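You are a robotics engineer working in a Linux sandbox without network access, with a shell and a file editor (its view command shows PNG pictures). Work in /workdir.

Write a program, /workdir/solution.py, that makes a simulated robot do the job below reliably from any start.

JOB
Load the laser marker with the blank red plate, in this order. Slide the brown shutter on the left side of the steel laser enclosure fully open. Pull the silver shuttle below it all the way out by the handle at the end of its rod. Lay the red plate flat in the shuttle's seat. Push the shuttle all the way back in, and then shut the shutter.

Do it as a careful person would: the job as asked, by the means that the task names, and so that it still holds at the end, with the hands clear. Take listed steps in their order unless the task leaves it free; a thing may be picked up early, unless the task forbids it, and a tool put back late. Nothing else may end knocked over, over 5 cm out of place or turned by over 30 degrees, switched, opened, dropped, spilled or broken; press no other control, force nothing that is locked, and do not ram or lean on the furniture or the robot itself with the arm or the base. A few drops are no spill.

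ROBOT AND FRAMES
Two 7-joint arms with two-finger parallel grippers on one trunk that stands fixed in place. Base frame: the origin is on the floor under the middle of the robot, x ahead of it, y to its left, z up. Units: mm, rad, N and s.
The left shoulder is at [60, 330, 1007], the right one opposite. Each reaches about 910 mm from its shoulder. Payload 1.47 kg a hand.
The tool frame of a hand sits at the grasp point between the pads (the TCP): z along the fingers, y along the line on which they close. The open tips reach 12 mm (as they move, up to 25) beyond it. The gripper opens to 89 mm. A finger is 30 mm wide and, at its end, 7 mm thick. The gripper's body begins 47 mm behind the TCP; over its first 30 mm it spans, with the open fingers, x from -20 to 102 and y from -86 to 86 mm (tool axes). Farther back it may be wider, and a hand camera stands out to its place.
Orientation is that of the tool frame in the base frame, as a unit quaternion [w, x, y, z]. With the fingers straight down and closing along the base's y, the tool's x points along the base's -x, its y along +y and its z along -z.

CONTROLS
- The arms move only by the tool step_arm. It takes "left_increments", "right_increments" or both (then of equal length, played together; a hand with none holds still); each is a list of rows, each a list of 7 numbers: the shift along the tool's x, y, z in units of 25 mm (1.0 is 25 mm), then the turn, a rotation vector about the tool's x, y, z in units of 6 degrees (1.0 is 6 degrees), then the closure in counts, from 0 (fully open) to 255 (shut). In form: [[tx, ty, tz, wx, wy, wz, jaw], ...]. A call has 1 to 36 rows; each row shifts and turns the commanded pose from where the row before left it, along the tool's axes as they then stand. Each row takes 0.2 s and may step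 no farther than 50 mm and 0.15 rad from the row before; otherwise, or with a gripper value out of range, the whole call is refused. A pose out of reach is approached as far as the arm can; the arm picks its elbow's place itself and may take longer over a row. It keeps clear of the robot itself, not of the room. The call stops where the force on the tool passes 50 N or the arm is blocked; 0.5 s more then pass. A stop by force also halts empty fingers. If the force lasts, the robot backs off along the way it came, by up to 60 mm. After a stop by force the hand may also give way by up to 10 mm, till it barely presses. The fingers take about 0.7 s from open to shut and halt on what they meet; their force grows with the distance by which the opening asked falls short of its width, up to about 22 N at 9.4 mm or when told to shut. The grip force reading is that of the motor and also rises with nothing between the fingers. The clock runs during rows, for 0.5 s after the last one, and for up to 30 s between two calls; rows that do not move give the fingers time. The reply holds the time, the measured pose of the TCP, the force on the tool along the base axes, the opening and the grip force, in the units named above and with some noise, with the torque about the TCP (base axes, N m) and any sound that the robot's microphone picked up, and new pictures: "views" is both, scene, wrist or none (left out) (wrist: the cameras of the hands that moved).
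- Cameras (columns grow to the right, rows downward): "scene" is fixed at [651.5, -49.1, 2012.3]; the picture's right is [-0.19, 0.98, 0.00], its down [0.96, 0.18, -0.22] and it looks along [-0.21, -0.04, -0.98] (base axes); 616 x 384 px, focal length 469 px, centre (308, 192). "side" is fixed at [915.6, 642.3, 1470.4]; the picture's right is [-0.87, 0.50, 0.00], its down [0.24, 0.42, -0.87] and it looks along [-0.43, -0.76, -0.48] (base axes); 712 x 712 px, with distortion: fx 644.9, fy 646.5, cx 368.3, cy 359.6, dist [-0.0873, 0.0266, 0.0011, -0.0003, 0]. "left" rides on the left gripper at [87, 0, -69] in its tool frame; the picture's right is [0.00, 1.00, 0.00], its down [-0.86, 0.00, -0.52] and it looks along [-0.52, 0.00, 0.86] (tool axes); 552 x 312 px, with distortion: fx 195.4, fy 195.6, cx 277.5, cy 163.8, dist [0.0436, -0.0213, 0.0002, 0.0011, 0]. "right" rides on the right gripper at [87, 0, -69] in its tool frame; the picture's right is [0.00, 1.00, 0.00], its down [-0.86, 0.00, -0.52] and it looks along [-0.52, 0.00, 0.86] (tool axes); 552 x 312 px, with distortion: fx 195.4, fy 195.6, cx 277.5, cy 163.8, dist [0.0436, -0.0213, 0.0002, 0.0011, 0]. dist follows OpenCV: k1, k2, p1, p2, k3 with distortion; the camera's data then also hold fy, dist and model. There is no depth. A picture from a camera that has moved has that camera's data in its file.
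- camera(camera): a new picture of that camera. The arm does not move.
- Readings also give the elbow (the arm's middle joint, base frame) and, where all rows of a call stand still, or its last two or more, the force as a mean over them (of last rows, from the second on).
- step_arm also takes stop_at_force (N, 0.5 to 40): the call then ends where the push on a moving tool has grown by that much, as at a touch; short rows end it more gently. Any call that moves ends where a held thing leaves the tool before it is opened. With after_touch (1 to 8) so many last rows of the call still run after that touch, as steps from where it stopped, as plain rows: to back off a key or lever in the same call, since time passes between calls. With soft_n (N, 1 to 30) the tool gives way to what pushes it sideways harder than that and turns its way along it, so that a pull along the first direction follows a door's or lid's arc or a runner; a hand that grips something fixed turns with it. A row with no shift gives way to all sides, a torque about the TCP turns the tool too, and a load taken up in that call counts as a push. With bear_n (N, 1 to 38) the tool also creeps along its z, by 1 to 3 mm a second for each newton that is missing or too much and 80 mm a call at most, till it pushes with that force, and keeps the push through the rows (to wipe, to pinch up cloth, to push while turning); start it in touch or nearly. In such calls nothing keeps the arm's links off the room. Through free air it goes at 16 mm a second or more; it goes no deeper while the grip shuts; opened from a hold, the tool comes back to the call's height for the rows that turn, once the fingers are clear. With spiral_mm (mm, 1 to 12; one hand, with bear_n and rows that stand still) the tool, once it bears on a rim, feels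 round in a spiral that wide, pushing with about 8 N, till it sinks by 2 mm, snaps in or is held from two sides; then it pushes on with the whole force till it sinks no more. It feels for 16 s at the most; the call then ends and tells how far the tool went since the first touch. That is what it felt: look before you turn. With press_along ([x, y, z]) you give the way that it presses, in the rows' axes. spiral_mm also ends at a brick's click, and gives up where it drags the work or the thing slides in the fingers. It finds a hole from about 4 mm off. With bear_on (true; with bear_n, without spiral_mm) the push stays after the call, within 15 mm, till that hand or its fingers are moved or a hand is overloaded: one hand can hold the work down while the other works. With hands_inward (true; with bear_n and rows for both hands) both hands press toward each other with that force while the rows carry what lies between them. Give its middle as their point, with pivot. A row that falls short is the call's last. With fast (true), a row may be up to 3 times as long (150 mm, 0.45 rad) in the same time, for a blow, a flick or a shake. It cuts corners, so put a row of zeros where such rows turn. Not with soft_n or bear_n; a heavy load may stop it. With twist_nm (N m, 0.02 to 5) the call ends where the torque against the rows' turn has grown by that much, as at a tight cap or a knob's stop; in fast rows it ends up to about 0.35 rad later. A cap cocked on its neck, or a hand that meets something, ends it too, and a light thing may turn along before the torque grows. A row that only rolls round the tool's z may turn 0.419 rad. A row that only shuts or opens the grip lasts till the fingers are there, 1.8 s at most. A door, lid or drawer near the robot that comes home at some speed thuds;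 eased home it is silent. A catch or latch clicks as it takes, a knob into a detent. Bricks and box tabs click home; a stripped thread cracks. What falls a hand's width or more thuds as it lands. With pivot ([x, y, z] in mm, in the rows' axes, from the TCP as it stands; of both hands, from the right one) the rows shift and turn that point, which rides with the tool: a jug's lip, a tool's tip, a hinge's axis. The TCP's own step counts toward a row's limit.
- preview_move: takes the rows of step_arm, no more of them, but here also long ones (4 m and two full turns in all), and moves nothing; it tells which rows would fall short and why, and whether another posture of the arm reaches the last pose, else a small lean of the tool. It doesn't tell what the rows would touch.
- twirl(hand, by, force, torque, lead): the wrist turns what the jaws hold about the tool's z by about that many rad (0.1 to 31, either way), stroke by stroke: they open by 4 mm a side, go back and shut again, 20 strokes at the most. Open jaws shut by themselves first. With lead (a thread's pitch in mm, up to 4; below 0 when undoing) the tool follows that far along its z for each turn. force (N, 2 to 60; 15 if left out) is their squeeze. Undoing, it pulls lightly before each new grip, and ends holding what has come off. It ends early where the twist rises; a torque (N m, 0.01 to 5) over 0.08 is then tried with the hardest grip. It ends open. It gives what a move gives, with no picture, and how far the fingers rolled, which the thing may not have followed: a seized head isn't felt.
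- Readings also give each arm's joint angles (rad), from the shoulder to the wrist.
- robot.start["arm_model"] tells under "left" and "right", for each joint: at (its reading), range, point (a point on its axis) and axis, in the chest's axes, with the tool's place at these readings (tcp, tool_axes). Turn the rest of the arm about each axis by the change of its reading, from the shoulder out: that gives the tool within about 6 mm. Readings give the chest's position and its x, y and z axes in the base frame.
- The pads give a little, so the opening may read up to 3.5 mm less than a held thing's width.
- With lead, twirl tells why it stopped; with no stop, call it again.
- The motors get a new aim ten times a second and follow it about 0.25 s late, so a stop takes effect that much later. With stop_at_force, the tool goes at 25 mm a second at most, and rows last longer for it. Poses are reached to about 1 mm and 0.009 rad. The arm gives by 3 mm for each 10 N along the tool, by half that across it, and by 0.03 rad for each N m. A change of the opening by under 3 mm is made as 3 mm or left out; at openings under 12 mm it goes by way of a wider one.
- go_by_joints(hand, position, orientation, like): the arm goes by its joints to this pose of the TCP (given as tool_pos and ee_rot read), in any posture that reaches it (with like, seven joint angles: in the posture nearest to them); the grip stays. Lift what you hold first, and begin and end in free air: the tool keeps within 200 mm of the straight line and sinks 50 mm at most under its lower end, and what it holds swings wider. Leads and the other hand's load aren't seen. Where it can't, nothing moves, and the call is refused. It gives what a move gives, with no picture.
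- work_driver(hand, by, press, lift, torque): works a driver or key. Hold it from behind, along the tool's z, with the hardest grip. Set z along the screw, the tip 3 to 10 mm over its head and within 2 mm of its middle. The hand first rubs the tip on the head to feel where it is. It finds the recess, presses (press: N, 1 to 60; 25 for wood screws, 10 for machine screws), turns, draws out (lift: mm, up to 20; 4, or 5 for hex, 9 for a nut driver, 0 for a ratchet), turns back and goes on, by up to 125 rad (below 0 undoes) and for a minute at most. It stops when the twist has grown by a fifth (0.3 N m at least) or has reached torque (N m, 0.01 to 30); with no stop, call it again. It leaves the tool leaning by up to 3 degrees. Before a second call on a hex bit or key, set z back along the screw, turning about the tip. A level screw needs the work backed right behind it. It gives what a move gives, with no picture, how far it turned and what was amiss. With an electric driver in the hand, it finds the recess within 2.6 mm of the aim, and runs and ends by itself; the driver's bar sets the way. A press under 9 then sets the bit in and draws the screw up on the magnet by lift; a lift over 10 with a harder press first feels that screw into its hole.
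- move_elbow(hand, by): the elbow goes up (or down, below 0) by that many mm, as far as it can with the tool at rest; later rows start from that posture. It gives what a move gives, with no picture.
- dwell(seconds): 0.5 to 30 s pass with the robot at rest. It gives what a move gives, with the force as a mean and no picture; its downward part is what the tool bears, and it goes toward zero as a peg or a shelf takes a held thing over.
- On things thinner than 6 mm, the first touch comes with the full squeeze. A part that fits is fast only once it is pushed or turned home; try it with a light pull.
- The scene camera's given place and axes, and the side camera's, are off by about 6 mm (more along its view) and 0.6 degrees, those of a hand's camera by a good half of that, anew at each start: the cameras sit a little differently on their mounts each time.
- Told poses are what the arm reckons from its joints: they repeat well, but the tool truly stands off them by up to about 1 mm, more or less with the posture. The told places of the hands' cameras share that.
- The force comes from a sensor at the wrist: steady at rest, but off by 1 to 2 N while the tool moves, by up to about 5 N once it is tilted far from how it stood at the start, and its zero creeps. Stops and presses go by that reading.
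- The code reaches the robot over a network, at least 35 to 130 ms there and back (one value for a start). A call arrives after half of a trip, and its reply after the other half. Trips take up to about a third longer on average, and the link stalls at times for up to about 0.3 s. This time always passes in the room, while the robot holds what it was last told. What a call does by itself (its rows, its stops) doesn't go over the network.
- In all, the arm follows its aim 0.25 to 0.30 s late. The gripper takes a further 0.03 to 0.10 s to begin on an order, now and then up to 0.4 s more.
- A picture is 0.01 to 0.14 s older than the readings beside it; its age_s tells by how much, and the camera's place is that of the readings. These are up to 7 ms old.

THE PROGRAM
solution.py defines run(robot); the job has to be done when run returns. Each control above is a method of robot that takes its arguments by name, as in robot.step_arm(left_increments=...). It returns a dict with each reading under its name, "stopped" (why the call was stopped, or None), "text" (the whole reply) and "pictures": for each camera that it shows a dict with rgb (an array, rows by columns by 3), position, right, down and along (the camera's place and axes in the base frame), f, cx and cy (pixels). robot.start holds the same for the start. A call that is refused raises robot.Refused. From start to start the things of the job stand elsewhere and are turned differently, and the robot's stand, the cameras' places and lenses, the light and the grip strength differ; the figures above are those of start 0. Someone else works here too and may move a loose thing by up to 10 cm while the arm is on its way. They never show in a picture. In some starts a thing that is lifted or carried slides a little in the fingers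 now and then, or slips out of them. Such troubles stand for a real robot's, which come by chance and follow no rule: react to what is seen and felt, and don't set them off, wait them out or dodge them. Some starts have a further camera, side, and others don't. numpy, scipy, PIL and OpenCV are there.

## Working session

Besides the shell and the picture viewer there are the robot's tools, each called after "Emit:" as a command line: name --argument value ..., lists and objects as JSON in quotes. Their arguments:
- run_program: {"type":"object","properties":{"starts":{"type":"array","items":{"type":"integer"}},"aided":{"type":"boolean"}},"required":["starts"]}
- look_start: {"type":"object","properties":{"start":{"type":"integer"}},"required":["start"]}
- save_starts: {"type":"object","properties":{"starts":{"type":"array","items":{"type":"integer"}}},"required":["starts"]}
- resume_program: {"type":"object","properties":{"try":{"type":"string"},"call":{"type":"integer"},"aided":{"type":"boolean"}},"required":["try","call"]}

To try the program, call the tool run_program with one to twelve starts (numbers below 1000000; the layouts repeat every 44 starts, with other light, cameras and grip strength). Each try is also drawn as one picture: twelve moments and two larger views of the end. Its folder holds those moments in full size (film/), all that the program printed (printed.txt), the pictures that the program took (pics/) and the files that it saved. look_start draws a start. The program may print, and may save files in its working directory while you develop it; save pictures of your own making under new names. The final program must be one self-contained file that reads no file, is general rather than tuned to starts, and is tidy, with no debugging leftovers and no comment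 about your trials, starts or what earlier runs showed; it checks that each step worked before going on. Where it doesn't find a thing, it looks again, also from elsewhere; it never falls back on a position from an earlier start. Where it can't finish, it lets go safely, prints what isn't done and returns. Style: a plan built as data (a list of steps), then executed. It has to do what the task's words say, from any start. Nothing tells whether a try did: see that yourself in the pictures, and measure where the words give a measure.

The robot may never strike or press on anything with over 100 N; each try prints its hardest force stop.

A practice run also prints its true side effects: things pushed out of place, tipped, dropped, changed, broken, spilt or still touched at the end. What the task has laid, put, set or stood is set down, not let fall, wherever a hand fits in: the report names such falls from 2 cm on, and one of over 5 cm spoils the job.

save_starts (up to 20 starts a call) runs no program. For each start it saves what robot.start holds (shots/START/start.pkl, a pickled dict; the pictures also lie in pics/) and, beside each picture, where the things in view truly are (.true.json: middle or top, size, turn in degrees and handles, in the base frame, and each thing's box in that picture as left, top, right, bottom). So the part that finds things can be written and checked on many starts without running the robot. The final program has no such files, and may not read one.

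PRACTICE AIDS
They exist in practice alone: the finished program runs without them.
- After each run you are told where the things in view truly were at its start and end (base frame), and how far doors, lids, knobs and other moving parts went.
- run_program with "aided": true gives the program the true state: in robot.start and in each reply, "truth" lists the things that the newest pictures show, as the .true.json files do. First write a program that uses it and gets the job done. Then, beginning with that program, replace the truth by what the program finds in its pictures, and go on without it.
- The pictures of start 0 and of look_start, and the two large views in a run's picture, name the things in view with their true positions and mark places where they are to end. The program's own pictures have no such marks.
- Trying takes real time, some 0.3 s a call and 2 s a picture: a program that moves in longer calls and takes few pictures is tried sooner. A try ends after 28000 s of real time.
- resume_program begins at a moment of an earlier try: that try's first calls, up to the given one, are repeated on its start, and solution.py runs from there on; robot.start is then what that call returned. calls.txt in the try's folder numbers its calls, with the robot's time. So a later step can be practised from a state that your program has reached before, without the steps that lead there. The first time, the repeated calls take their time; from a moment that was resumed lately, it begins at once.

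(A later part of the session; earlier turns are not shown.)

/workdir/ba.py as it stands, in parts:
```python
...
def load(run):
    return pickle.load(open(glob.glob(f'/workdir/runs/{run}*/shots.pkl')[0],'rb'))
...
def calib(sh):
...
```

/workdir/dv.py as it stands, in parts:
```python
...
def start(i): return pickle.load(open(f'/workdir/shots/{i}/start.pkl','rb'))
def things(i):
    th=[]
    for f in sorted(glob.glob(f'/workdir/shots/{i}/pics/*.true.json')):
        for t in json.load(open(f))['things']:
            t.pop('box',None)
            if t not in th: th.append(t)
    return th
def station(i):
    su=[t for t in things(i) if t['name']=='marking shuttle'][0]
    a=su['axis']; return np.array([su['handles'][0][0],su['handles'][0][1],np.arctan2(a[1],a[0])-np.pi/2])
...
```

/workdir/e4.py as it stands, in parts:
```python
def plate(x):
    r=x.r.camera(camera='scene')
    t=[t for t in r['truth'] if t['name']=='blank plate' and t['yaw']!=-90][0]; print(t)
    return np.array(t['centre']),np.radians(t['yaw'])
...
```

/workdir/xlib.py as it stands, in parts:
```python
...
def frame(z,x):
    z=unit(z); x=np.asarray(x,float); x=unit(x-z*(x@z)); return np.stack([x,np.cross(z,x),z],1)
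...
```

View /workdir/v/a.png

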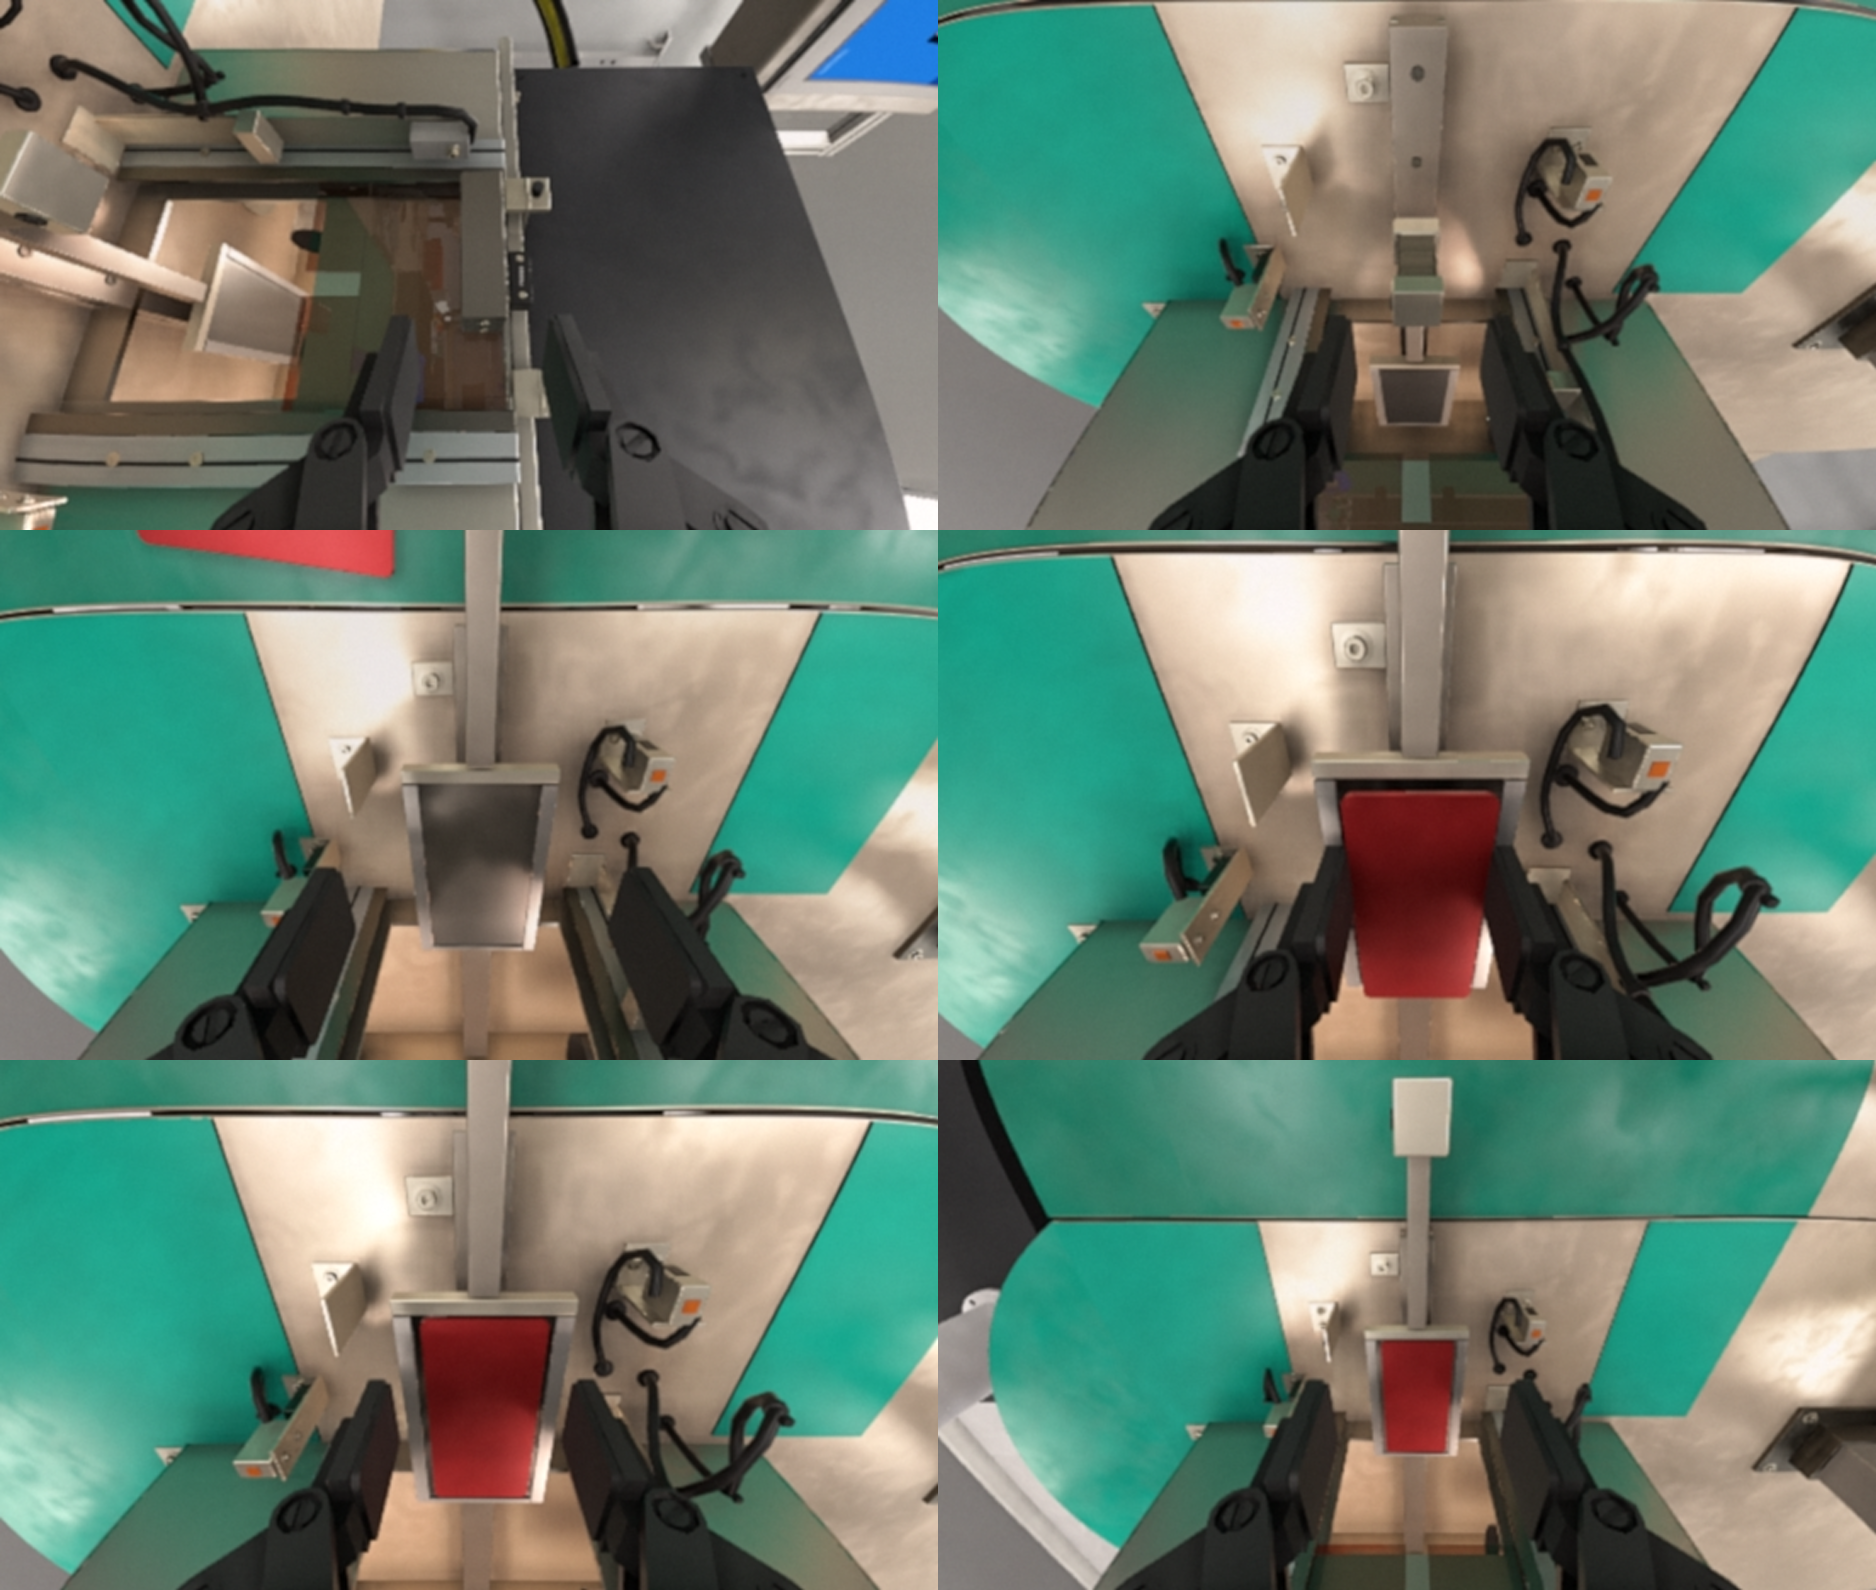

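```bash
mkdir -p /workdir/src && cd /workdir/src && cat > a_head.py <<'E'
"""Load the laser marker with the blank red plate.

The job is the list PLAN at the end of this file. Poses are 4 x 4 matrices, in mm. Unless a name
says otherwise they are given in the station's frame: its origin is on the floor under the handle
of the pushed-in shuttle, y is the way the shuttle is pulled, and z is up.
"""
import itertools

import cv2
import numpy as np
from scipy.ndimage import map_coordinates
from scipy.optimize import least_squares
from scipy.spatial.transform import Rotation

# ---------------------------------------------------------------- the station's build

TABLE = 900.0
PLATE = np.array([110.0, 50.0, 3.0])
SHUTTER_TRAVEL = 100.0
SHUTTER_GRIP = np.array([-14.0, -61.0, 1026.0])
SHUTTLE_TRAVEL = 150.0
SHUTTLE_GRIP = np.array([0.0, 2.0, 985.0])
SEAT = np.array([0.0, -29.0, 954.0])
SEAT_SIZE = np.array([114.0, 56.0])
RIM = 956.4

# Parts of the table top as (x from, x to, y from, y to).
GREEN_PARTS = [(-265, 272, 90, 640), (165, 268, -98, 88), (-265, -115, -98, 88), (-400, -265, -200, 0)]
BARE_PARTS = [(-115, 165, -98, 88), (272, 400, -98, 640), (268, 400, -200, -98), (-400, -270, 120, 640),
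              (-235, -140, 395, 585), (-150, 272, 640, 700)]

# Borders of the green covering as (x, y, x, y), with the green on their left.
GREEN_BORDERS = [(-115, -20, -115, 80), (165, 80, 165, -60), (190, -98, 260, -98), (268, -90, 268, 80),
                 (-250, 91, -125, 91), (-105, 91, 155, 91), (175, 91, 260, 91), (-125, 87, -250, 87),
                 (260, 87, 175, 87), (-265, 300, -265, 100), (272, 100, 272, 160)]


class Failure(Exception):
    """A step could not be done."""


# ---------------------------------------------------------------- geometry

UP = np.array([0.0, 0.0, 1.0])


def unit(v):
    v = np.asarray(v, float)
    return v / np.linalg.norm(v, axis=-1, keepdims=True)


def heading(angle):
    return np.array([np.cos(angle), np.sin(angle), 0.0])


def bearing(v):
    return np.arctan2(v[1], v[0])


def pose(position=(0, 0, 0), rotvec=(0, 0, 0)):
    T = np.eye(4)
    T[:3, :3] = Rotation.from_rotvec(rotvec).as_matrix()
    T[:3, 3] = position
    return T


def tool_pose(position, fingers, camera_side):
    """The tool pose whose fingers point one way and whose camera is on the given side."""
    z = unit(fingers)
    y = unit(np.cross(z, camera_side))
    T = pose(position)
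    T[:3, :3] = np.stack([np.cross(y, z), y, z], axis=1)
    return T


def shifted(T, by):
    return pose(by) @ T


def apply(T, points):
    return np.asarray(points, float) @ T[:3, :3].T + T[:3, 3]


def inverse(T):
    return np.linalg.inv(T)


def rotvec_of(T):
    return Rotation.from_matrix(T[..., :3, :3]).as_rotvec()


E
cat > b_view.py <<'E'
# ---------------------------------------------------------------- pictures

class View:
    """One picture, with its camera's lens and its told pose in the base frame."""

    def __init__(self, picture):
        self.rgb = cv2.GaussianBlur(np.asarray(picture["rgb"], np.float32), (0, 0), 0.7)
        self.pose = pose(picture["position"])
        axes = np.stack([picture["right"], picture["down"], picture["along"]], axis=1)
        self.pose[:3, :3] = Rotation.from_matrix(axes).as_matrix()
        self.focal = np.array([picture["f"], picture.get("fy") or picture["f"]])
        self.centre = np.array([picture["cx"], picture["cy"]])
        self.dist = np.zeros(5) if picture.get("dist") is None else np.asarray(picture["dist"], float)

    def pixels(self, points):
        """Where points in the camera's frame show; far outside the picture if they cannot."""
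        depth = np.maximum(points[..., 2], 1e-3)
        x, y = points[..., 0] / depth, points[..., 1] / depth
        k1, k2, p1, p2, k3 = self.dist
        r = np.minimum(x * x + y * y, 3.0)
        gain = 1 + k1 * r + k2 * r ** 2 + k3 * r ** 3
        bent = np.stack([x * gain + 2 * p1 * x * y + p2 * (r + 2 * x * x),
                         y * gain + 2 * p2 * x * y + p1 * (r + 2 * y * y)], axis=-1)
        return np.where(r[..., None] < 3.0, self.centre + self.focal * bent, -100.0)

    def sample(self, image, points):
        """The image's values at points in the camera's frame, NaN outside the picture."""
        at = self.pixels(points)
        return map_coordinates(image, [at[..., 1], at[..., 0]], order=1, cval=np.nan)

    def from_above(self, image, camera, centre, half, step):
        """The image as laid on a level square around centre; rows run along y, columns along x."""
        ticks = np.arange(-half, half + step / 2, step)
        x, y = np.meshgrid(ticks, ticks)
        points = np.stack([x, y, np.zeros_like(x)], axis=-1) + centre
        return self.sample(image, apply(inverse(camera), points))

    def green_over_red(self):
        return self.rgb[..., 1] - self.rgb[..., 0]

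    def is_green(self):
        r, g, b = np.moveaxis(self.rgb, -1, 0)
        return ((g - r > 0.22 * g + 6) & (g > 0.93 * b)).astype(np.float32)

    def is_red(self):
        r, g, b = np.moveaxis(self.rgb, -1, 0)
        return ((r - g > 0.42 * r + 6) & (r - b > 0.35 * r) & (g - b < 0.2 * (r - g))).astype(np.float32)

    def is_blue(self):
        r, g, b = np.moveaxis(self.rgb, -1, 0)
        return ((b - r > 0.35 * b + 6) & (b - g > 0.22 * b)).astype(np.float32)


def rough_station(view, near=None):
    """The station's pose in the base frame from the pattern of its green covering, and a score."""
    step, half = 8.0, 1400.0
    seen = view.from_above(view.is_green(), view.pose, np.array([0, 0, TABLE]), half, step)
    seen = np.nan_to_num(1.3 * seen - 0.3).astype(np.float32)
    ticks = np.arange(-100, 101) * step
    x, y = np.meshgrid(ticks, ticks)
    pattern = np.zeros(x.shape, np.float32)
    for parts, weight in ((GREEN_PARTS, 1.0), (BARE_PARTS, -2.0)):
        for x0, x1, y0, y1 in parts:
            pattern[(x >= x0) & (x < x1) & (y >= y0) & (y < y1)] = weight
    pattern *= 1 + 2 * ((np.abs(x) < 300) & (np.abs(y) < 100))
    seen = np.pad(seen, 100)

    def match(yaw):
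        spin = cv2.getRotationMatrix2D((100, 100), -np.degrees(yaw), 1)
        scores = cv2.matchTemplate(seen, cv2.warpAffine(pattern, spin, x.shape), cv2.TM_CCORR)
        _, best, _, at = cv2.minMaxLoc(scores)
        return best, yaw, np.array(at) * step - half

    yaw = max(map(match, np.radians(np.arange(0, 360, 4))), key=lambda m: m[0])[1]
    best, yaw, at = max(map(match, yaw + np.radians(np.arange(-4, 4.1, 0.5))), key=lambda m: m[0])
    return pose([*at, 0], UP * yaw), best / (pattern[pattern > 0].sum() - 0.3 * pattern[pattern < 0].sum())


class Outline:
    """Points along straight borders on a level plane, each with its border's direction."""

    def __init__(self, borders, height, spacing):
        points, along = [], []
        for x0, y0, x1, y1 in borders:
            a, b = np.array([x0, y0, height]), np.array([x1, y1, height])
            count = int(np.linalg.norm(b - a) / spacing) + 1
            points.append(np.linspace(a, b, count))
            along.append(np.tile(unit(b - a), (count, 1)))
        self.points, self.along = np.vstack(points), np.vstack(along)

    @classmethod
    def rectangle(cls, size, spacing=2.0, corner=5.0):
        a, b = size[0] / 2, size[1] / 2
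        return cls([(corner - a, -b, a - corner, -b), (a, corner - b, a, b - corner),
                    (a - corner, b, corner - a, b), (-a, b - corner, -a, corner - b)], 0.0, spacing)

    def trace(self, view, image, in_camera, span, least):
        """Near each point, find where the image rises most to the border's left.

        Gives the indices of the points with a rise of at least `least` a pixel, and the rays there.
        """
        left = np.cross(UP, self.along)
        offsets = np.linspace(-span, span, 49)
        probes = apply(in_camera, self.points[:, None] + offsets[:, None] * left[:, None])
        at = view.pixels(probes)
        pitch = np.linalg.norm(np.diff(at, axis=1), axis=-1) + 1e-9
        rise = np.diff(view.sample(image, probes), axis=1) / pitch
        inside = np.isfinite(rise).all(axis=1)
        rise = np.nan_to_num(rise)
        peak = rise.argmax(axis=1)[:, None]
        top = np.take_along_axis(rise, peak, axis=1)
        near = np.abs(np.arange(rise.shape[1]) - peak) * pitch < 2.5
        weight = np.maximum(rise - 0.5 * top, 0) * near + 1e-9
        found = (weight * (offsets[1:] + offsets[:-1]) / 2).sum(axis=1) / weight.sum(axis=1)
        good = np.flatnonzero(inside & (top[:, 0] > least) & (np.abs(found) < 0.9 * span))
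        return good, unit(apply(in_camera, self.points[good] + found[good, None] * left[good]))

    def misses(self, view, in_camera, good, rays):
        """By how many pixels the rays miss their borders."""
        normals = unit(np.cross(apply(in_camera, self.points[good]), self.along[good] @ in_camera[:3, :3].T))
        return (normals * rays).sum(axis=1) * view.focal[0]


def fit_outline(outline, sights, place, spread, spans, least):
    """Fit parameters so that an outline lies on the borders seen in several pictures.

    sights are pairs of a view and an image; place(parameters, view) is the outline's pose in that
    camera; spread is how far each parameter is expected to be from zero. Gives the parameters and,
    for each picture, which of the outline's points were confirmed.
    """
    spread = np.asarray(spread, float)
    x = np.zeros(len(spread))
    for span in spans:
        traces = [outline.trace(view, image, place(x, view), span, least) for view, image in sights]

        def misses(x):
            return [outline.misses(view, place(x, view), *trace) for (view, _), trace in zip(sights, traces)]

        def cost(x):
            scale = 0.12 * span
            soft = [np.sign(m) * scale * np.sqrt(np.log1p((m / scale) ** 2)) for m in misses(x)]
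            return np.concatenate(soft + [x / spread])

        x = least_squares(cost, x, x_scale=spread, max_nfev=25).x
    confirmed = np.zeros((len(sights), len(outline.points)), bool)
    for row, (good, _), miss in zip(confirmed, traces, misses(x)):
        row[good] = np.abs(miss) < 1.0
    return x, confirmed


E
cd /workdir && cat > t1.py <<'E'
import dv,time
exec(open('src/a_head.py').read()+open('src/b_view.py').read())
np.set_printoptions(precision=2,suppress=True,linewidth=200)
for i in range(44):
    s=dv.start(i); st=dv.station(i); out=[]
    for c in ('scene','side'):
        t=time.time(); T,sc=rough_station(View(s['pictures'][c]))
        out+=[c,(T[:2,3]-st[:2]).round(),'%.1f'%np.degrees((bearing(T[:,0])-st[2]+np.pi)%(2*np.pi)-np.pi),'%.2f'%sc]
    print(i,*out,'%.2f'%(time.time()-t))
E
python3 t1.py
```

```text
0 scene [ 3. -9.] 0.0 0.65 side [ 3. 15.] 0.0 0.74 0.60
1 scene [ 5. -3.] 0.0 0.67 side [ 21. -19.] 0.0 0.80 0.58
2 scene [13. 17.] 0.0 0.73 side [-387.  145.] -168.5 0.47 0.55
3 scene [-7.  1.] 0.0 0.90 side [1. 9.] 0.0 0.57 0.56
4 scene [ 7. 11.] 0.0 0.79 side [-1. 11.] 0.0 0.71 0.56
5 scene [1. 1.] 0.0 0.83 side [ 9. -7.] 0.0 0.61 0.56
6 scene [1. 1.] 0.0 0.83 side [-15. -15.] -0.5 0.78 0.56
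7 scene [ 5. 13.] 1.0 0.79 side [-3.  5.] 0.0 0.66 0.56
8 scene [-5.  1.] 0.0 0.88 side [3. 9.] 0.0 0.74 0.56
9 scene [ 11. -13.] -1.0 0.87 side [3. 3.] 0.0 0.74 0.56
10 scene [-9. 11.] 0.0 0.76 side [-1. 11.] 0.0 0.59 0.57
11 scene [ 5. 17.] -1.0 0.60 side [13.  9.] 0.0 0.72 0.56
12 scene [11. -5.] -1.0 0.83 side [ 3. 11.] 0.0 0.73 0.59
13 scene [ 5. -7.] 0.0 0.50 side [-3. -7.] 0.0 0.69 0.58
14 scene [7. 7.] 0.0 0.70 side [7. 7.] 0.0 0.76 0.56
15 scene [ 3. 13.] 0.0 0.79 side [  3. -11.] 0.0 0.76 0.56
16 scene [3. 7.] 0.0 0.88 side [ 3. -1.] 0.0 0.74 0.59
17 scene [-5. 17.] 0.0 0.83 side [ -5. -31.] -1.5 0.83 0.57
18 scene [-7. 13.] 0.0 0.81 side [ 1. -3.] 0.0 0.77 0.57
19 scene [ 3. 19.] -1.5 0.83 side [-5. 11.] 0.0 0.58 0.56
20 scene [-5.  3.] 0.0 0.82 side [-5. -5.] 0.0 0.57 0.57
21 scene [1. 3.] 0.0 0.77 side [ 1. 11.] 0.0 0.53 0.54
22 scene [-11.   1.] 0.0 0.83 side [ 5. -7.] 0.0 0.84 0.55
23 scene [-7.  9.] 0.0 0.64 side [-7.  9.] 0.0 0.83 0.55
24 scene [15.  3.] 0.0 0.74 side [-1. -5.] 0.0 0.80 0.55
25 scene [ 5. 13.] 0.0 0.70 side [-3. 13.] 0.0 0.58 0.56
26 scene [ 7. -5.] 0.0 0.85 side [7. 3.] -0.5 0.83 0.56
27 scene [-6. -8.] -0.0 0.81 side [26. 16.] -0.5 0.80 0.55
28 scene [23.  3.] 0.0 0.86 side [7. 3.] 0.0 0.82 0.55
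29 scene [-363.  217.] -180.0 0.51 side [-3. -7.] 0.0 0.60 0.54
30 scene [1. 1.] 0.0 0.77 side [9. 9.] 0.0 0.82 0.52
31 scene [ 7. 19.] 0.0 0.69 side [-1. 11.] 0.0 0.65 0.53
32 scene [-5. -1.] 0.0 0.87 side [ 3. -1.] -1.0 0.89 0.53
33 scene [-9.  3.] 0.0 0.75 side [15. 11.] 0.0 0.66 0.52
34 scene [-15.   1.] 0.0 0.63 side [-7.  9.] 0.0 0.58 0.52
35 scene [  5. -15.] 0.0 0.74 side [5. 1.] 0.0 0.80 0.53
36 scene [19. 11.] 0.0 0.89 side [3. 3.] 0.0 0.58 0.54
37 scene [-1. -5.] 0.0 0.76 side [ -1. -13.] 0.0 0.70 0.56
38 scene [5. 9.] 0.0 0.80 side [5. 1.] -0.5 0.86 0.54
39 scene [ -9. -13.] 0.0 0.81 side [-1. -5.] 0.0 0.60 0.55
40 scene [-1. -5.] 0.0 0.78 side [-1. -5.] 0.0 0.71 0.55
41 scene [-9. -1.] 0.0 0.53 side [-1.  7.] 0.0 0.71 0.55
42 scene [3. 7.] 0.0 0.90 side [3. 7.] 0.0 0.69 0.56
43 scene [-13.  -5.] 0.0 0.68 side [ 3. 11.] 0.0 0.59 0.54
```

```bash
cd /workdir && python3 - <<'E'
s=open('src/b_view.py').read()
a=s.index('def rough_station'); b=s.index('    ticks = np.arange(-100, 101) * step')
s=s[:a]+'''def rough_station(views):
    """The station's pose in the base frame from the pattern of its green covering, and a score."""
    step, half = 8.0, 1400.0
    layers = np.array([v.from_above(v.is_green(), v.pose, UP * TABLE, half, step) for v in views])
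    seen = np.nan_to_num(1.3 * np.fmax.reduce(layers) - 0.3).astype(np.float32)
'''+s[b:]
open('src/b_view.py','w').write(s)
E
cat > t1.py <<'E'
import dv,time
exec(open('src/a_head.py').read()+open('src/b_view.py').read())
np.set_printoptions(precision=2,suppress=True,linewidth=200)
for i in range(44):
    s=dv.start(i); st=dv.station(i); out=[]
    for cs in (('scene','left','right'),('scene','left','right','side'),('left','right')):
        T,sc=rough_station([View(s['pictures'][c]) for c in cs])
        out+=['|',(T[:2,3]-st[:2]).round(),'%.1f'%np.degrees((bearing(T[:,0])-st[2]+np.pi)%(2*np.pi)-np.pi),'%.2f'%sc]
    print(i,*out)
E
python3 t1.py
```

```text
0 | [ 3. -1.] 0.0 0.88 | [ 3. -1.] 0.0 0.86 | [ 3. -1.] 0.0 0.88
1 | [  5. -11.] 0.0 0.83 | [ 13. -11.] 0.0 0.79 | [ -3. -11.] -1.0 0.84
2 | [5. 1.] 1.0 0.81 | [5. 1.] 1.0 0.81 | [-3.  1.] 0.0 0.85
3 | [1. 1.] 0.0 0.85 | [1. 1.] 0.0 0.84 | [1. 1.] 0.0 0.84
4 | [7. 3.] 0.0 0.88 | [7. 3.] 0.0 0.87 | [7. 3.] 0.0 0.88
5 | [1. 1.] 0.0 0.86 | [9. 1.] 0.0 0.86 | [1. 1.] -0.5 0.85
6 | [ 1. -7.] -0.5 0.86 | [  1. -15.] 1.0 0.84 | [1. 1.] -1.0 0.84
7 | [5. 5.] 0.0 0.83 | [ 5. -3.] 0.0 0.84 | [5. 5.] 0.0 0.82
8 | [-5.  1.] -1.0 0.87 | [3. 1.] 0.0 0.85 | [-5.  1.] -1.0 0.88
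9 | [ 11. -13.] 0.0 0.85 | [ 11. -13.] 0.5 0.85 | [3. 3.] 0.0 0.88
10 | [-1.  3.] -0.5 0.84 | [-1.  3.] -0.5 0.84 | [7. 3.] 0.0 0.85
11 | [5. 1.] 0.0 0.84 | [5. 1.] 0.0 0.83 | [-3.  1.] 0.0 0.85
12 | [11. -5.] 0.0 0.86 | [11. -5.] 0.0 0.86 | [ 3. -5.] 0.0 0.88
13 | [5. 1.] 0.0 0.81 | [-3. -7.] 0.0 0.82 | [5. 1.] 0.0 0.81
14 | [7. 7.] 0.0 0.85 | [7. 7.] 0.0 0.85 | [7. 7.] 0.0 0.86
15 | [11.  5.] 0.0 0.81 | [ 11. -11.] 1.0 0.80 | [11.  5.] 0.0 0.83
16 | [3. 7.] 0.0 0.80 | [3. 7.] 0.0 0.79 | [3. 7.] 0.0 0.75
17 | [-5.  1.] -1.0 0.83 | [3. 1.] 0.0 0.83 | [3. 1.] 0.0 0.83
18 | [ 1. -3.] 0.0 0.87 | [ 1. -3.] 0.0 0.86 | [ 1. -3.] 0.0 0.90
19 | [3. 3.] 0.0 0.86 | [3. 3.] 0.0 0.85 | [3. 3.] 0.0 0.88
20 | [3. 3.] 0.0 0.88 | [3. 3.] 0.0 0.88 | [3. 3.] 0.0 0.88
21 | [1. 3.] 0.0 0.88 | [1. 3.] 0.0 0.87 | [ 1. 11.] 0.0 0.88
22 | [5. 1.] 0.0 0.82 | [5. 1.] 0.0 0.82 | [5. 1.] 0.0 0.88
23 | [1. 1.] 0.0 0.85 | [1. 1.] 0.0 0.85 | [9. 9.] 0.0 0.88
24 | [7. 3.] 0.0 0.86 | [7. 3.] 0.0 0.85 | [7. 3.] 0.0 0.86
25 | [5. 5.] 0.0 0.84 | [5. 5.] 0.0 0.84 | [5. 5.] 0.0 0.82
26 | [ 7. -5.] 0.0 0.89 | [ 7. -5.] 0.0 0.87 | [7. 3.] 0.0 0.88
27 | [-6. -8.] -0.0 0.88 | [ 2. -8.] -0.0 0.87 | [2. 0.] -0.5 0.83
28 | [23. -5.] 1.0 0.82 | [23. -5.] 1.5 0.80 | [7. 3.] 0.0 0.89
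29 | [5. 1.] 0.0 0.87 | [ 5. -7.] 0.0 0.86 | [5. 1.] 0.0 0.88
30 | [9. 1.] 0.0 0.83 | [9. 1.] 0.0 0.85 | [9. 1.] 0.0 0.83
31 | [7. 3.] 0.0 0.84 | [7. 3.] 0.0 0.84 | [7. 3.] 0.0 0.83
32 | [ 3. -1.] 0.5 0.81 | [ 3. -1.] 0.0 0.81 | [11.  7.] 1.0 0.85
33 | [-1.  3.] 0.0 0.86 | [15.  3.] 1.0 0.83 | [7. 3.] 0.0 0.87
34 | [1. 1.] 0.0 0.80 | [1. 1.] 0.0 0.80 | [1. 1.] 0.0 0.85
35 | [  5. -15.] 0.0 0.86 | [  5. -15.] 0.0 0.85 | [5. 1.] 0.0 0.84
36 | [11.  3.] 0.0 0.80 | [11.  3.] 0.0 0.80 | [3. 3.] 0.0 0.86
37 | [-1. -5.] -1.0 0.85 | [-1. -5.] -0.5 0.85 | [-1.  3.] -1.0 0.83
38 | [5. 1.] 0.0 0.86 | [5. 1.] 0.0 0.86 | [-3. -7.] 0.0 0.87
39 | [ -1. -13.] 0.0 0.87 | [ -1. -13.] 0.0 0.86 | [-1.  3.] 0.0 0.86
40 | [7. 3.] 0.0 0.86 | [ 7. -5.] 0.0 0.86 | [7. 3.] 0.0 0.89
41 | [-1. -1.] 0.0 0.76 | [-1. -1.] 0.0 0.81 | [-1. -1.] 0.0 0.73
42 | [3. 7.] 0.0 0.73 | [3. 7.] 0.0 0.72 | [11.  7.] 1.0 0.68
43 | [11.  3.] 0.0 0.79 | [11.  3.] 0.0 0.79 | [11.  3.] 0.0 0.83
```

```bash
cd /workdir && cat > t2.py <<'E'
import dv,ba,time
exec(open('src/a_head.py').read()+open('src/b_view.py').read())
np.set_printoptions(precision=2,suppress=True,linewidth=200)
a=ba.load('004');b=ba.load('006');c=ba.load('007')
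sh=[a[i] for i in (1,2,3,4,5,8,9)]+[b[i] for i in (15,16,17,19,20,21,22)]+[c[i] for i in (0,2,4,11,19)]
he=ba.calib(sh)
V=[View(p) for p in sh]; ST=pose([611,-241,0])
out=Outline(GREEN_BORDERS,TABLE,4)
def place(x,v): return inverse(v.pose@pose(x[3:6],x[6:9]))@ST@pose([x[0],x[1],0],UP*x[2])
t=time.time()
x,conf=fit_outline(out,[(v,v.green_over_red()) for v in V],place,[10,10,.02,3,3,3,.006,.006,.006],(12,6,4,4),4)
print(x[:2],np.degrees(x[2]),x[3:6],x[6:]*1000,conf.sum(1),time.time()-t)
x0=np.r_[0,0,0,he]
for B in GREEN_BORDERS:
    o=Outline([B],TABLE,3); tr=[o.trace(v,v.green_over_red(),place(x0,v),5,4) for v in V]
    def f(y): return np.concatenate([o.misses(v,place(x0,v)@pose(np.cross(UP,o.along[0])*y[0]+UP*y[1]),*t) for v,t in zip(V,tr)])
    r=least_squares(f,[0,0],loss='cauchy',f_scale=.4); r1=least_squares(lambda y:f([y[0],0]),[0],loss='cauchy',f_scale=.4)
    print(B,'left',np.cross(UP,o.along[0])[:2],r.x,len(r.fun),np.median(abs(r.fun)).round(2),'flat',r1.x,np.median(abs(r1.fun)).round(2))
E
python3 t2.py
```

```text
he [-3.33  1.98  2.52 -0.    0.    0.  ] n 7945 inl 2692 med 6.7156227360060425 7.046358326289835
[-0.51  3.65] 0.18391765550518951 [-3.36  2.99 -0.  ] [-4.01 -0.34 -0.84] [317 323 304 247 288 270 145 331 253 191 221 217 201  90 126  58 154 187 330] 0.8649868965148926
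(-115, -20, -115, 80) left [-1.  0.] [-0.68 -2.09] 581 0.16 flat [-1.36] 0.31
(165, 80, 165, -60) left [1. 0.] [-0.48 -1.3 ] 744 0.1 flat [-1.54] 0.16
(190, -98, 260, -98) left [0. 1.] [2.46 0.11] 352 0.09 flat [2.34] 0.09
(268, -90, 268, 80) left [-1.  0.] [1.75 0.33] 588 0.13 flat [1.34] 0.12
(-250, 91, -125, 91) left [0. 1.] [ 2.94 -4.42] 555 0.1 flat [3.37] 0.29
(-105, 91, 155, 91) left [0. 1.] [ 3.23 -1.6 ] 1409 0.18 flat [3.39] 0.22
(175, 91, 260, 91) left [0. 1.] [ 3.68 -1.88] 286 0.08 flat [3.94] 0.09
(-125, 87, -250, 87) left [ 0. -1.] [-2.28 -3.27] 550 0.14 flat [-2.61] 0.2
(260, 87, 175, 87) left [ 0. -1.] [-2.78 -2.15] 297 0.19 flat [-3.] 0.19
(-265, 300, -265, 100) left [1. 0.] [4.23 0.  ] 149 0.07 flat [4.23] 0.07
(272, 100, 272, 160) left [-1.  0.] [1.15 0.75] 119 0.24 flat [0.28] 0.26
```

```bash
cd /workdir && python3 - <<'E'
s=open('src/a_head.py').read()
a=s.index('GREEN_BORDERS ='); b=s.index('class Failure')
s=s[:a]+'''GREEN_BORDERS = [(-113.6, -20, -113.6, 80), (163.5, 80, 163.5, -60), (190, -95.7, 260, -95.7),
                 (266.5, -90, 266.5, 80), (-250, 94.4, 260, 94.4), (-125, 89.7, -250, 89.7),
                 (260, 89.7, 175, 89.7), (-261, 300, -261, 100)]

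# What stands in the way, as (x from, x to, y from, y to, z from, z to).
FIXED_BOXES = [
    (-440, 900, -900, 1200, 800, TABLE),    # table
    (-210, 202, -400, -97, 900, 1152),      # enclosure
    (-190, 240, -305, -155, 1150, 1398),    # laser head
    (-102, -62, -100, -80, 900, 1150),      # shutter guides, the far one with its cable
    (62, 128, -100, -58, 900, 1125),
    (-80, 80, -100, -84, 1135, 1170),       # shutter catch
    (-14, 14, -100, 86, 900, 940),          # shuttle rail
    (-74, -54, 0, 45, 900, 962),            # light barriers beside the rail
    (52, 130, -60, 48, 900, 965),
    (-138, -104, -85, -20, 900, 965),
    (252, 276, 210, 234, 900, 1080),        # screwdriver and its stand
    (240, 400, 196, 248, 1080, 1400),
    (230, 350, 165, 285, 1078, 1148),
    (292, 900, -900, 1200, 900, 1080),      # the back of the bench
    (274, 292, 320, 640, 900, 915),
    (360, 900, -900, 1200, 900, 2000),
    (-240, -132, 393, 590, 900, 912),       # blue nest and its sensors
    (-215, -135, 345, 395, 900, 950),
    (-215, -140, 590, 665, 900, 965),
    (-175, 300, 640, 1200, 900, 976),       # feed box
]
SHUTTER_BOXES = [(-29, 52, -97, -61, 1015, 1037)]
SHUTTLE_BOXES = [(-11, 11, -11, 11, 936, 993), (-7, 7, -115, 0, 940, 953), (-37, 37, -245, -112, 944, 957)]


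'''+s[b:]
open('src/a_head.py','w').write(s)
E
cat > src/c_arm.py <<'E'
# ---------------------------------------------------------------- the arm's build

FINGER_HALF = 15.0
OPEN = 88.8
STRAIGHTEST_ELBOW = 2.55


def tip_length(opening):
    """How far the fingertips reach beyond the TCP."""
    return 55 * np.sqrt(1 - (opening / 110 - 0.15) ** 2) - 29.4


def hand_spheres(opening, held=None):
    """Spheres (x, y, z, radius) in the tool frame that cover the hand and a plate held in it."""
    tip, half = tip_length(opening), opening / 2
    spheres = [(0, 0, -68, 24), (90, 0, -78, 24), (65, 0, -110, 10), (45, 0, -135, 10),
               (0, 0, -175, 42), (0, 0, -215, 42), (0, 0, -255, 44)]
    for s in (-1, 1):
        spheres += [(x, s * (half + 3.5), tip - 4, 4.5) for x in (-11, 0, 11)]
        spheres += [(x, s * (half + 5), tip - z, 8) for x in (-8, 8) for z in (16, 30)]
        spheres += [(0, s * (half + 14), -25, 16), (0, s * (half + 22), -48, 20), (0, s * 38, -68, 24),
                    (0, s * 25, -100, 33), (0, s * 18, -135, 40), (-40, s * 8, -90, 16), (-40, s * 8, -106, 16)]
    if held is not None:
        rim = apply(held, Outline.rectangle(PLATE, 17, 0).points - UP * PLATE[2] / 2)
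        spheres += [(*point, 2) for point in rim]
    return np.array(spheres, float)


class Linkage:
    """One arm's kinematics in the base frame. All methods work on many postures at once."""

    def __init__(self, start, name):
        model = start["arm_model"][name]
        chest = pose(start["chest position"], Rotation.from_matrix(np.transpose(start["chest axes"])).as_rotvec())
        self.zero = np.array(model["at"])
        self.low, self.high = np.array(model["range"]).T + [[0.12], [-0.12]]
        self.high[3] = STRAIGHTEST_ELBOW
        self.points = apply(chest, model["point"])
        self.axes = unit(model["axis"]) @ chest[:3, :3].T
        self.tool = chest @ pose(model["tcp"], Rotation.from_matrix(np.transpose(model["tool_axes"])).as_rotvec())
        self.shoulder = self.points[0]
        self.sense = np.sign(self.axes[0, 2])

    def forward(self, q):
        """Tool poses, and a point on each joint's axis and its direction."""
        q = np.atleast_2d(q)
        turns = Rotation.from_rotvec(((q - self.zero)[..., None] * self.axes).reshape(-1, 3)).as_matrix()
        turns = turns.reshape(len(q), 7, 3, 3)
        T = np.tile(np.eye(4), (len(q), 1, 1))
        points, axes = np.empty((2, len(q), 7, 3))
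        for i in range(7):
            points[:, i] = T[:, :3, :3] @ self.points[i] + T[:, :3, 3]
            axes[:, i] = T[:, :3, :3] @ self.axes[i]
            T[:, :3, :3] = T[:, :3, :3] @ turns[:, i]
            T[:, :3, 3] = points[:, i] - T[:, :3, :3] @ self.points[i]
        return T @ self.tool, points, axes

    def solve(self, goals, q, rounds=14, tidy=0):
        """Postures near q that reach the goals, and which do. The first `tidy` rounds untwist the arm."""
        q = np.array(q, float)
        for k in range(rounds):
            T, points, axes = self.forward(q)
            error = np.hstack([(goals - T)[:, :3, 3] / 300, rotvec_of(goals @ T.transpose(0, 2, 1))])
            if k >= tidy and np.abs(error).max() < 3e-4:
                break
            Jt = np.concatenate([np.cross(axes, T[:, None, :3, 3] - points) / 300, axes], axis=2)
            J = Jt.transpose(0, 2, 1)
            pull = (-0.5 * (k < tidy) * q * [0, 0, 1, 0, 0.3, 0, 0])[..., None]
            step = (pull + Jt @ np.linalg.solve(J @ Jt + 4e-4 * np.eye(6), error[..., None] - J @ pull))[..., 0]
            step *= np.minimum(1, 0.4 / (np.abs(step).max(axis=1, keepdims=True) + 1e-9))
            q = np.clip(q + step, self.low, self.high)
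        return q, np.abs(error).max(axis=1) < 2e-3

    def postures(self, goals):
        """Elbow-up postures for the goals, and which of the goals they reach."""
        out = goals[:, :3, 3] - 150 * goals[:, :3, 2] - self.shoulder
        azimuth = np.arctan2(out[:, 1], out[:, 0])
        q = np.tile([0, 0.45, 0, 1.5, 0, 1.05, 0], (len(goals), 1))
        q[:, 0] = self.sense * azimuth
        own = self.forward(q)[0]
        swing = np.cross(goals[:, :3, 2], own[:, :3, 2])
        swing *= (np.arccos(np.clip((goals[:, :3, 2] * own[:, :3, 2]).sum(axis=1), -1, 1))
                  / (np.linalg.norm(swing, axis=1) + 1e-9))[:, None]
        camera_side = Rotation.from_rotvec(swing).apply(goals[:, :3, 0])
        roll = np.arctan2((camera_side * own[:, :3, 1]).sum(axis=1), (camera_side * own[:, :3, 0]).sum(axis=1))
        q[:, 6] = np.clip(self.sense * roll, self.low[6], self.high[6])
        return self.solve(goals, q, rounds=26, tidy=16)

    def spheres(self, q, hand):
        """Centres and radii of spheres that cover the arm, given those of its hand."""
        T, points, axes = self.forward(q)
        wrist, elbow = points[:, 5], points[:, 3]
        forearm = -self.sense * axes[:, 4]
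        links = [(wrist, 48), (wrist + 45 * axes[:, 5], 46), (elbow, 92), ((elbow + self.shoulder) / 2, 80)]
        links += [(wrist + back * forearm + aside * axes[:, 5], radius)
                  for back, aside, radius in ((70, 45, 44), (140, 20, 46), (210, 0, 50), (280, -30, 60))]
        centres = np.concatenate([np.stack([centre for centre, _ in links], axis=1),
                                  hand[:, :3] @ T[:, :3, :3].transpose(0, 2, 1) + T[:, None, :3, 3]], axis=1)
        return centres, np.r_[[radius for _, radius in links], hand[:, 3]]


def box_distance(points, boxes):
    """The distance from each point to the nearest box."""
    nearest = np.full(points.shape[:-1], np.inf)
    for box in boxes:
        outside = np.maximum(np.maximum(box[0::2] - points, points - box[1::2]), 0)
        nearest = np.minimum(nearest, np.einsum("...i,...i", outside, outside))
    return np.sqrt(nearest)


E
cat > t3.py <<'E'
import dv,time
exec(open('src/a_head.py').read()+open('src/b_view.py').read()+open('src/c_arm.py').read())
np.set_printoptions(precision=2,suppress=True,linewidth=200)
def pinch(plate,end,lean,off,opening=50):
    u=plate[:3,0]*end; T=tool_pose((0,0,0),u*np.sin(lean)-UP*np.cos(lean),u)
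    c=plate[:3,3]+u*off; c[2]=TABLE
    return shifted(T,c-apply(T,[-FINGER_HALF*np.sign(lean),0,tip_length(opening)]))
for i in range(44):
    s=dv.start(i); st=dv.station(i); S=pose([*st[:2],0],UP*st[2])
    t=[t for t in dv.things(i) if t['name']=='blank plate'][0]
    P=inverse(S)@pose(t['centre'],UP*np.radians(t['yaw']))
    out=[]
    for h in ('left','right'):
        L=Linkage(s,h); C=[(e,l,o) for l in (0,10,-10,20,-20,30,40,50,55) for o in (0,-20,20,-35) for e in (1,-1)]
        G=np.array([S@shifted(pinch(P,e,np.radians(l),o),UP*10) for e,l,o in C])
        q,ok=L.postures(G); c,r=L.spheres(q,hand_spheres(66)); cl=(box_distance(apply(inverse(S),c),np.array(FIXED_BOXES+SHUTTLE_BOXES))-r).min(1)
        k=np.flatnonzero(ok&(cl>5))
        out+=[h,(C[k[0]],q[k[0]]) if len(k) else None]
    if not (out[3] and out[3][0][1]==0): print(i,*out)
E
python3 t3.py
```

```text
0 left ((1, 0, 0), array([ 0.17,  0.42, -0.  ,  1.62, -0.02,  0.98,  1.1 ])) right None
4 left ((1, 40, -35), array([ 0.25,  1.  ,  0.07,  0.68,  0.24,  1.3 , -1.5 ])) right None
5 left None right ((-1, 50, -35), array([ 0.26,  1.15,  0.05,  0.4 ,  0.17,  1.47, -0.53]))
6 left None right None
8 left ((1, 0, 0), array([ 0.25,  0.48, -0.  ,  1.52, -0.02,  1.02, -2.84])) right None
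9 left ((1, 30, -35), array([ 0.39,  1.  ,  0.04,  0.66,  0.14,  1.36, -1.02])) right ((-1, 20, 0), array([ 0.4 ,  1.14,  0.04,  0.4 ,  0.05,  1.47, -1.72]))
11 left None right None
16 left None right None
17 left ((1, 0, 0), array([ 0.15,  0.75, -0.  ,  1.08, -0.02,  1.23,  1.02])) right None
18 left None right None
22 left ((1, 0, 0), array([ 0.14,  0.53, -0.  ,  1.44, -0.02,  1.06, -1.66])) right None
23 left ((1, 0, 0), array([ 0.27,  1.09, -0.  ,  0.48, -0.02,  1.52,  2.23])) right None
28 left None right None
30 left None right NoneTraceback (most recent call last):
  File "/workdir/t3.py", line 16, in <module>
    q,ok=L.postures(G); c,r=L.spheres(q,hand_spheres(66)); cl=(box_distance(apply(inverse(S),c),np.array(FIXED_BOXES+SHUTTLE_BOXES))-r).min(1)
         ~~~~~~~~~~^^^
  File "<string>", line 354, in postures
  File "<string>", line 330, in solve
  File "<string>", line 115, in rotvec_of
  File "scipy/spatial/transform/_rotation.pyx", line 1143, in scipy.spatial.transform._rotation.Rotation.from_matrix
ValueError: Non-positive determinant (left-handed or null coordinate frame) in rotation matrix 23: [[ 209151.26  -43124.19  561375.38]
 [ -80252.82   16547.59 -215402.17]
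 [ 447273.86  -92221.15 1200512.53]].
```

```bash
cd /workdir && python3 - <<'E'
s=open('src/c_arm.py').read()
s=s.replace('''            error = np.hstack([(goals - T)[:, :3, 3] / 300, rotvec_of(goals @ T.transpose(0, 2, 1))])
''','''            turn = rotvec_of(goals[:, :3, :3] @ T[:, :3, :3].transpose(0, 2, 1))
            error = np.hstack([(goals - T)[:, :3, 3] / 300, turn])
''')
open('src/c_arm.py','w').write(s)
E
time python3 t3.py
```

```text
0 left ((1, 0, 0), array([ 0.16,  0.53, -0.  ,  1.42, -0.  ,  1.19,  1.05])) right ((1, 30, -20), array([ 0.71,  0.98,  0.03,  0.86,  0.08,  0.79, -0.21]))
3 left ((1, 0, 0), array([0.41, 0.86, 0.  , 0.88, 0.  , 1.41, 0.41])) right ((1, 10, -20), array([ 0.6 ,  0.97, -0.02,  0.72, -0.08,  1.31,  0.61]))
4 left ((1, 20, -35), array([ 0.26,  1.06,  0.07,  0.59,  0.25,  1.34, -1.13])) right None
5 left None right ((-1, 20, 0), array([ 0.33,  1.09,  0.02,  0.57,  0.06,  1.14, -0.22]))
6 left None right None
8 left ((1, 0, 0), array([ 0.24,  0.59, -0.  ,  1.33, -0.  ,  1.23, -2.89])) right ((-1, 30, 0), array([ 0.81,  1.16, -0.09,  0.49, -0.3 ,  1.12,  0.85]))
9 left ((1, 20, 0), array([ 0.4 ,  0.98,  0.06,  0.74,  0.2 ,  1.17, -0.8 ])) right None
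11 left ((1, 40, -35), array([ 0.14,  1.12,  0.15,  0.61,  0.54,  1.18, -1.32])) right None
16 left None right None
17 left ((1, 0, 0), array([ 0.14,  0.88, -0.  ,  0.84, -0.  ,  1.42,  1.  ])) right ((1, 40, -20), array([ 0.66,  1.26,  0.04,  0.43,  0.13,  0.76, -0.26]))
18 left ((1, 50, -35), array([ 0.47,  1.17,  0.03,  0.72,  0.06,  0.38, -0.1 ])) right ((1, 50, -20), array([ 0.52,  1.31, -0.35,  0.39, -0.46,  1.01,  1.2 ]))
22 left ((1, 0, 0), array([ 0.13,  0.64,  0.  ,  1.24,  0.  ,  1.26, -1.7 ])) right ((-1, 40, -35), array([ 0.57,  1.09,  0.14,  0.7 ,  0.42,  0.84, -0.91]))
23 left ((-1, 0, -35), array([ 0.23,  0.98,  0.  ,  0.67,  0.  ,  1.5 , -0.96])) right None
28 left ((-1, 40, 0), array([ 0.5 ,  1.28, -0.1 ,  0.4 , -0.1 ,  0.78,  0.31])) right ((-1, 30, -35), array([ 0.49,  1.1 , -0.09,  0.6 , -0.29,  1.05,  0.8 ]))
30 left ((1, 30, -35), array([ 0.41,  1.  ,  0.02,  0.81,  0.06,  0.81, -0.14])) right ((1, 50, -20), array([ 0.63,  1.23, -0.2 ,  0.49, -0.67,  1.09,  1.34]))
32 left ((-1, 20, -35), array([ 0.06,  1.18, -0.05,  0.4 , -0.13,  1.26,  0.53])) right None
38 left ((1, 0, 0), array([ 0.16,  0.93, -0.  ,  0.75, -0.  ,  1.46,  2.2 ])) right None
40 left ((-1, 30, -35), array([ 0.31,  1.08,  0.11,  0.6 ,  0.4 ,  1.29, -1.28])) right ((1, 30, 0), array([ 0.19,  0.91,  0.11,  0.88,  0.44,  1.26, -1.46]))
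real	0m2.127s
user	0m2.171s
sys	0m0.124s
```

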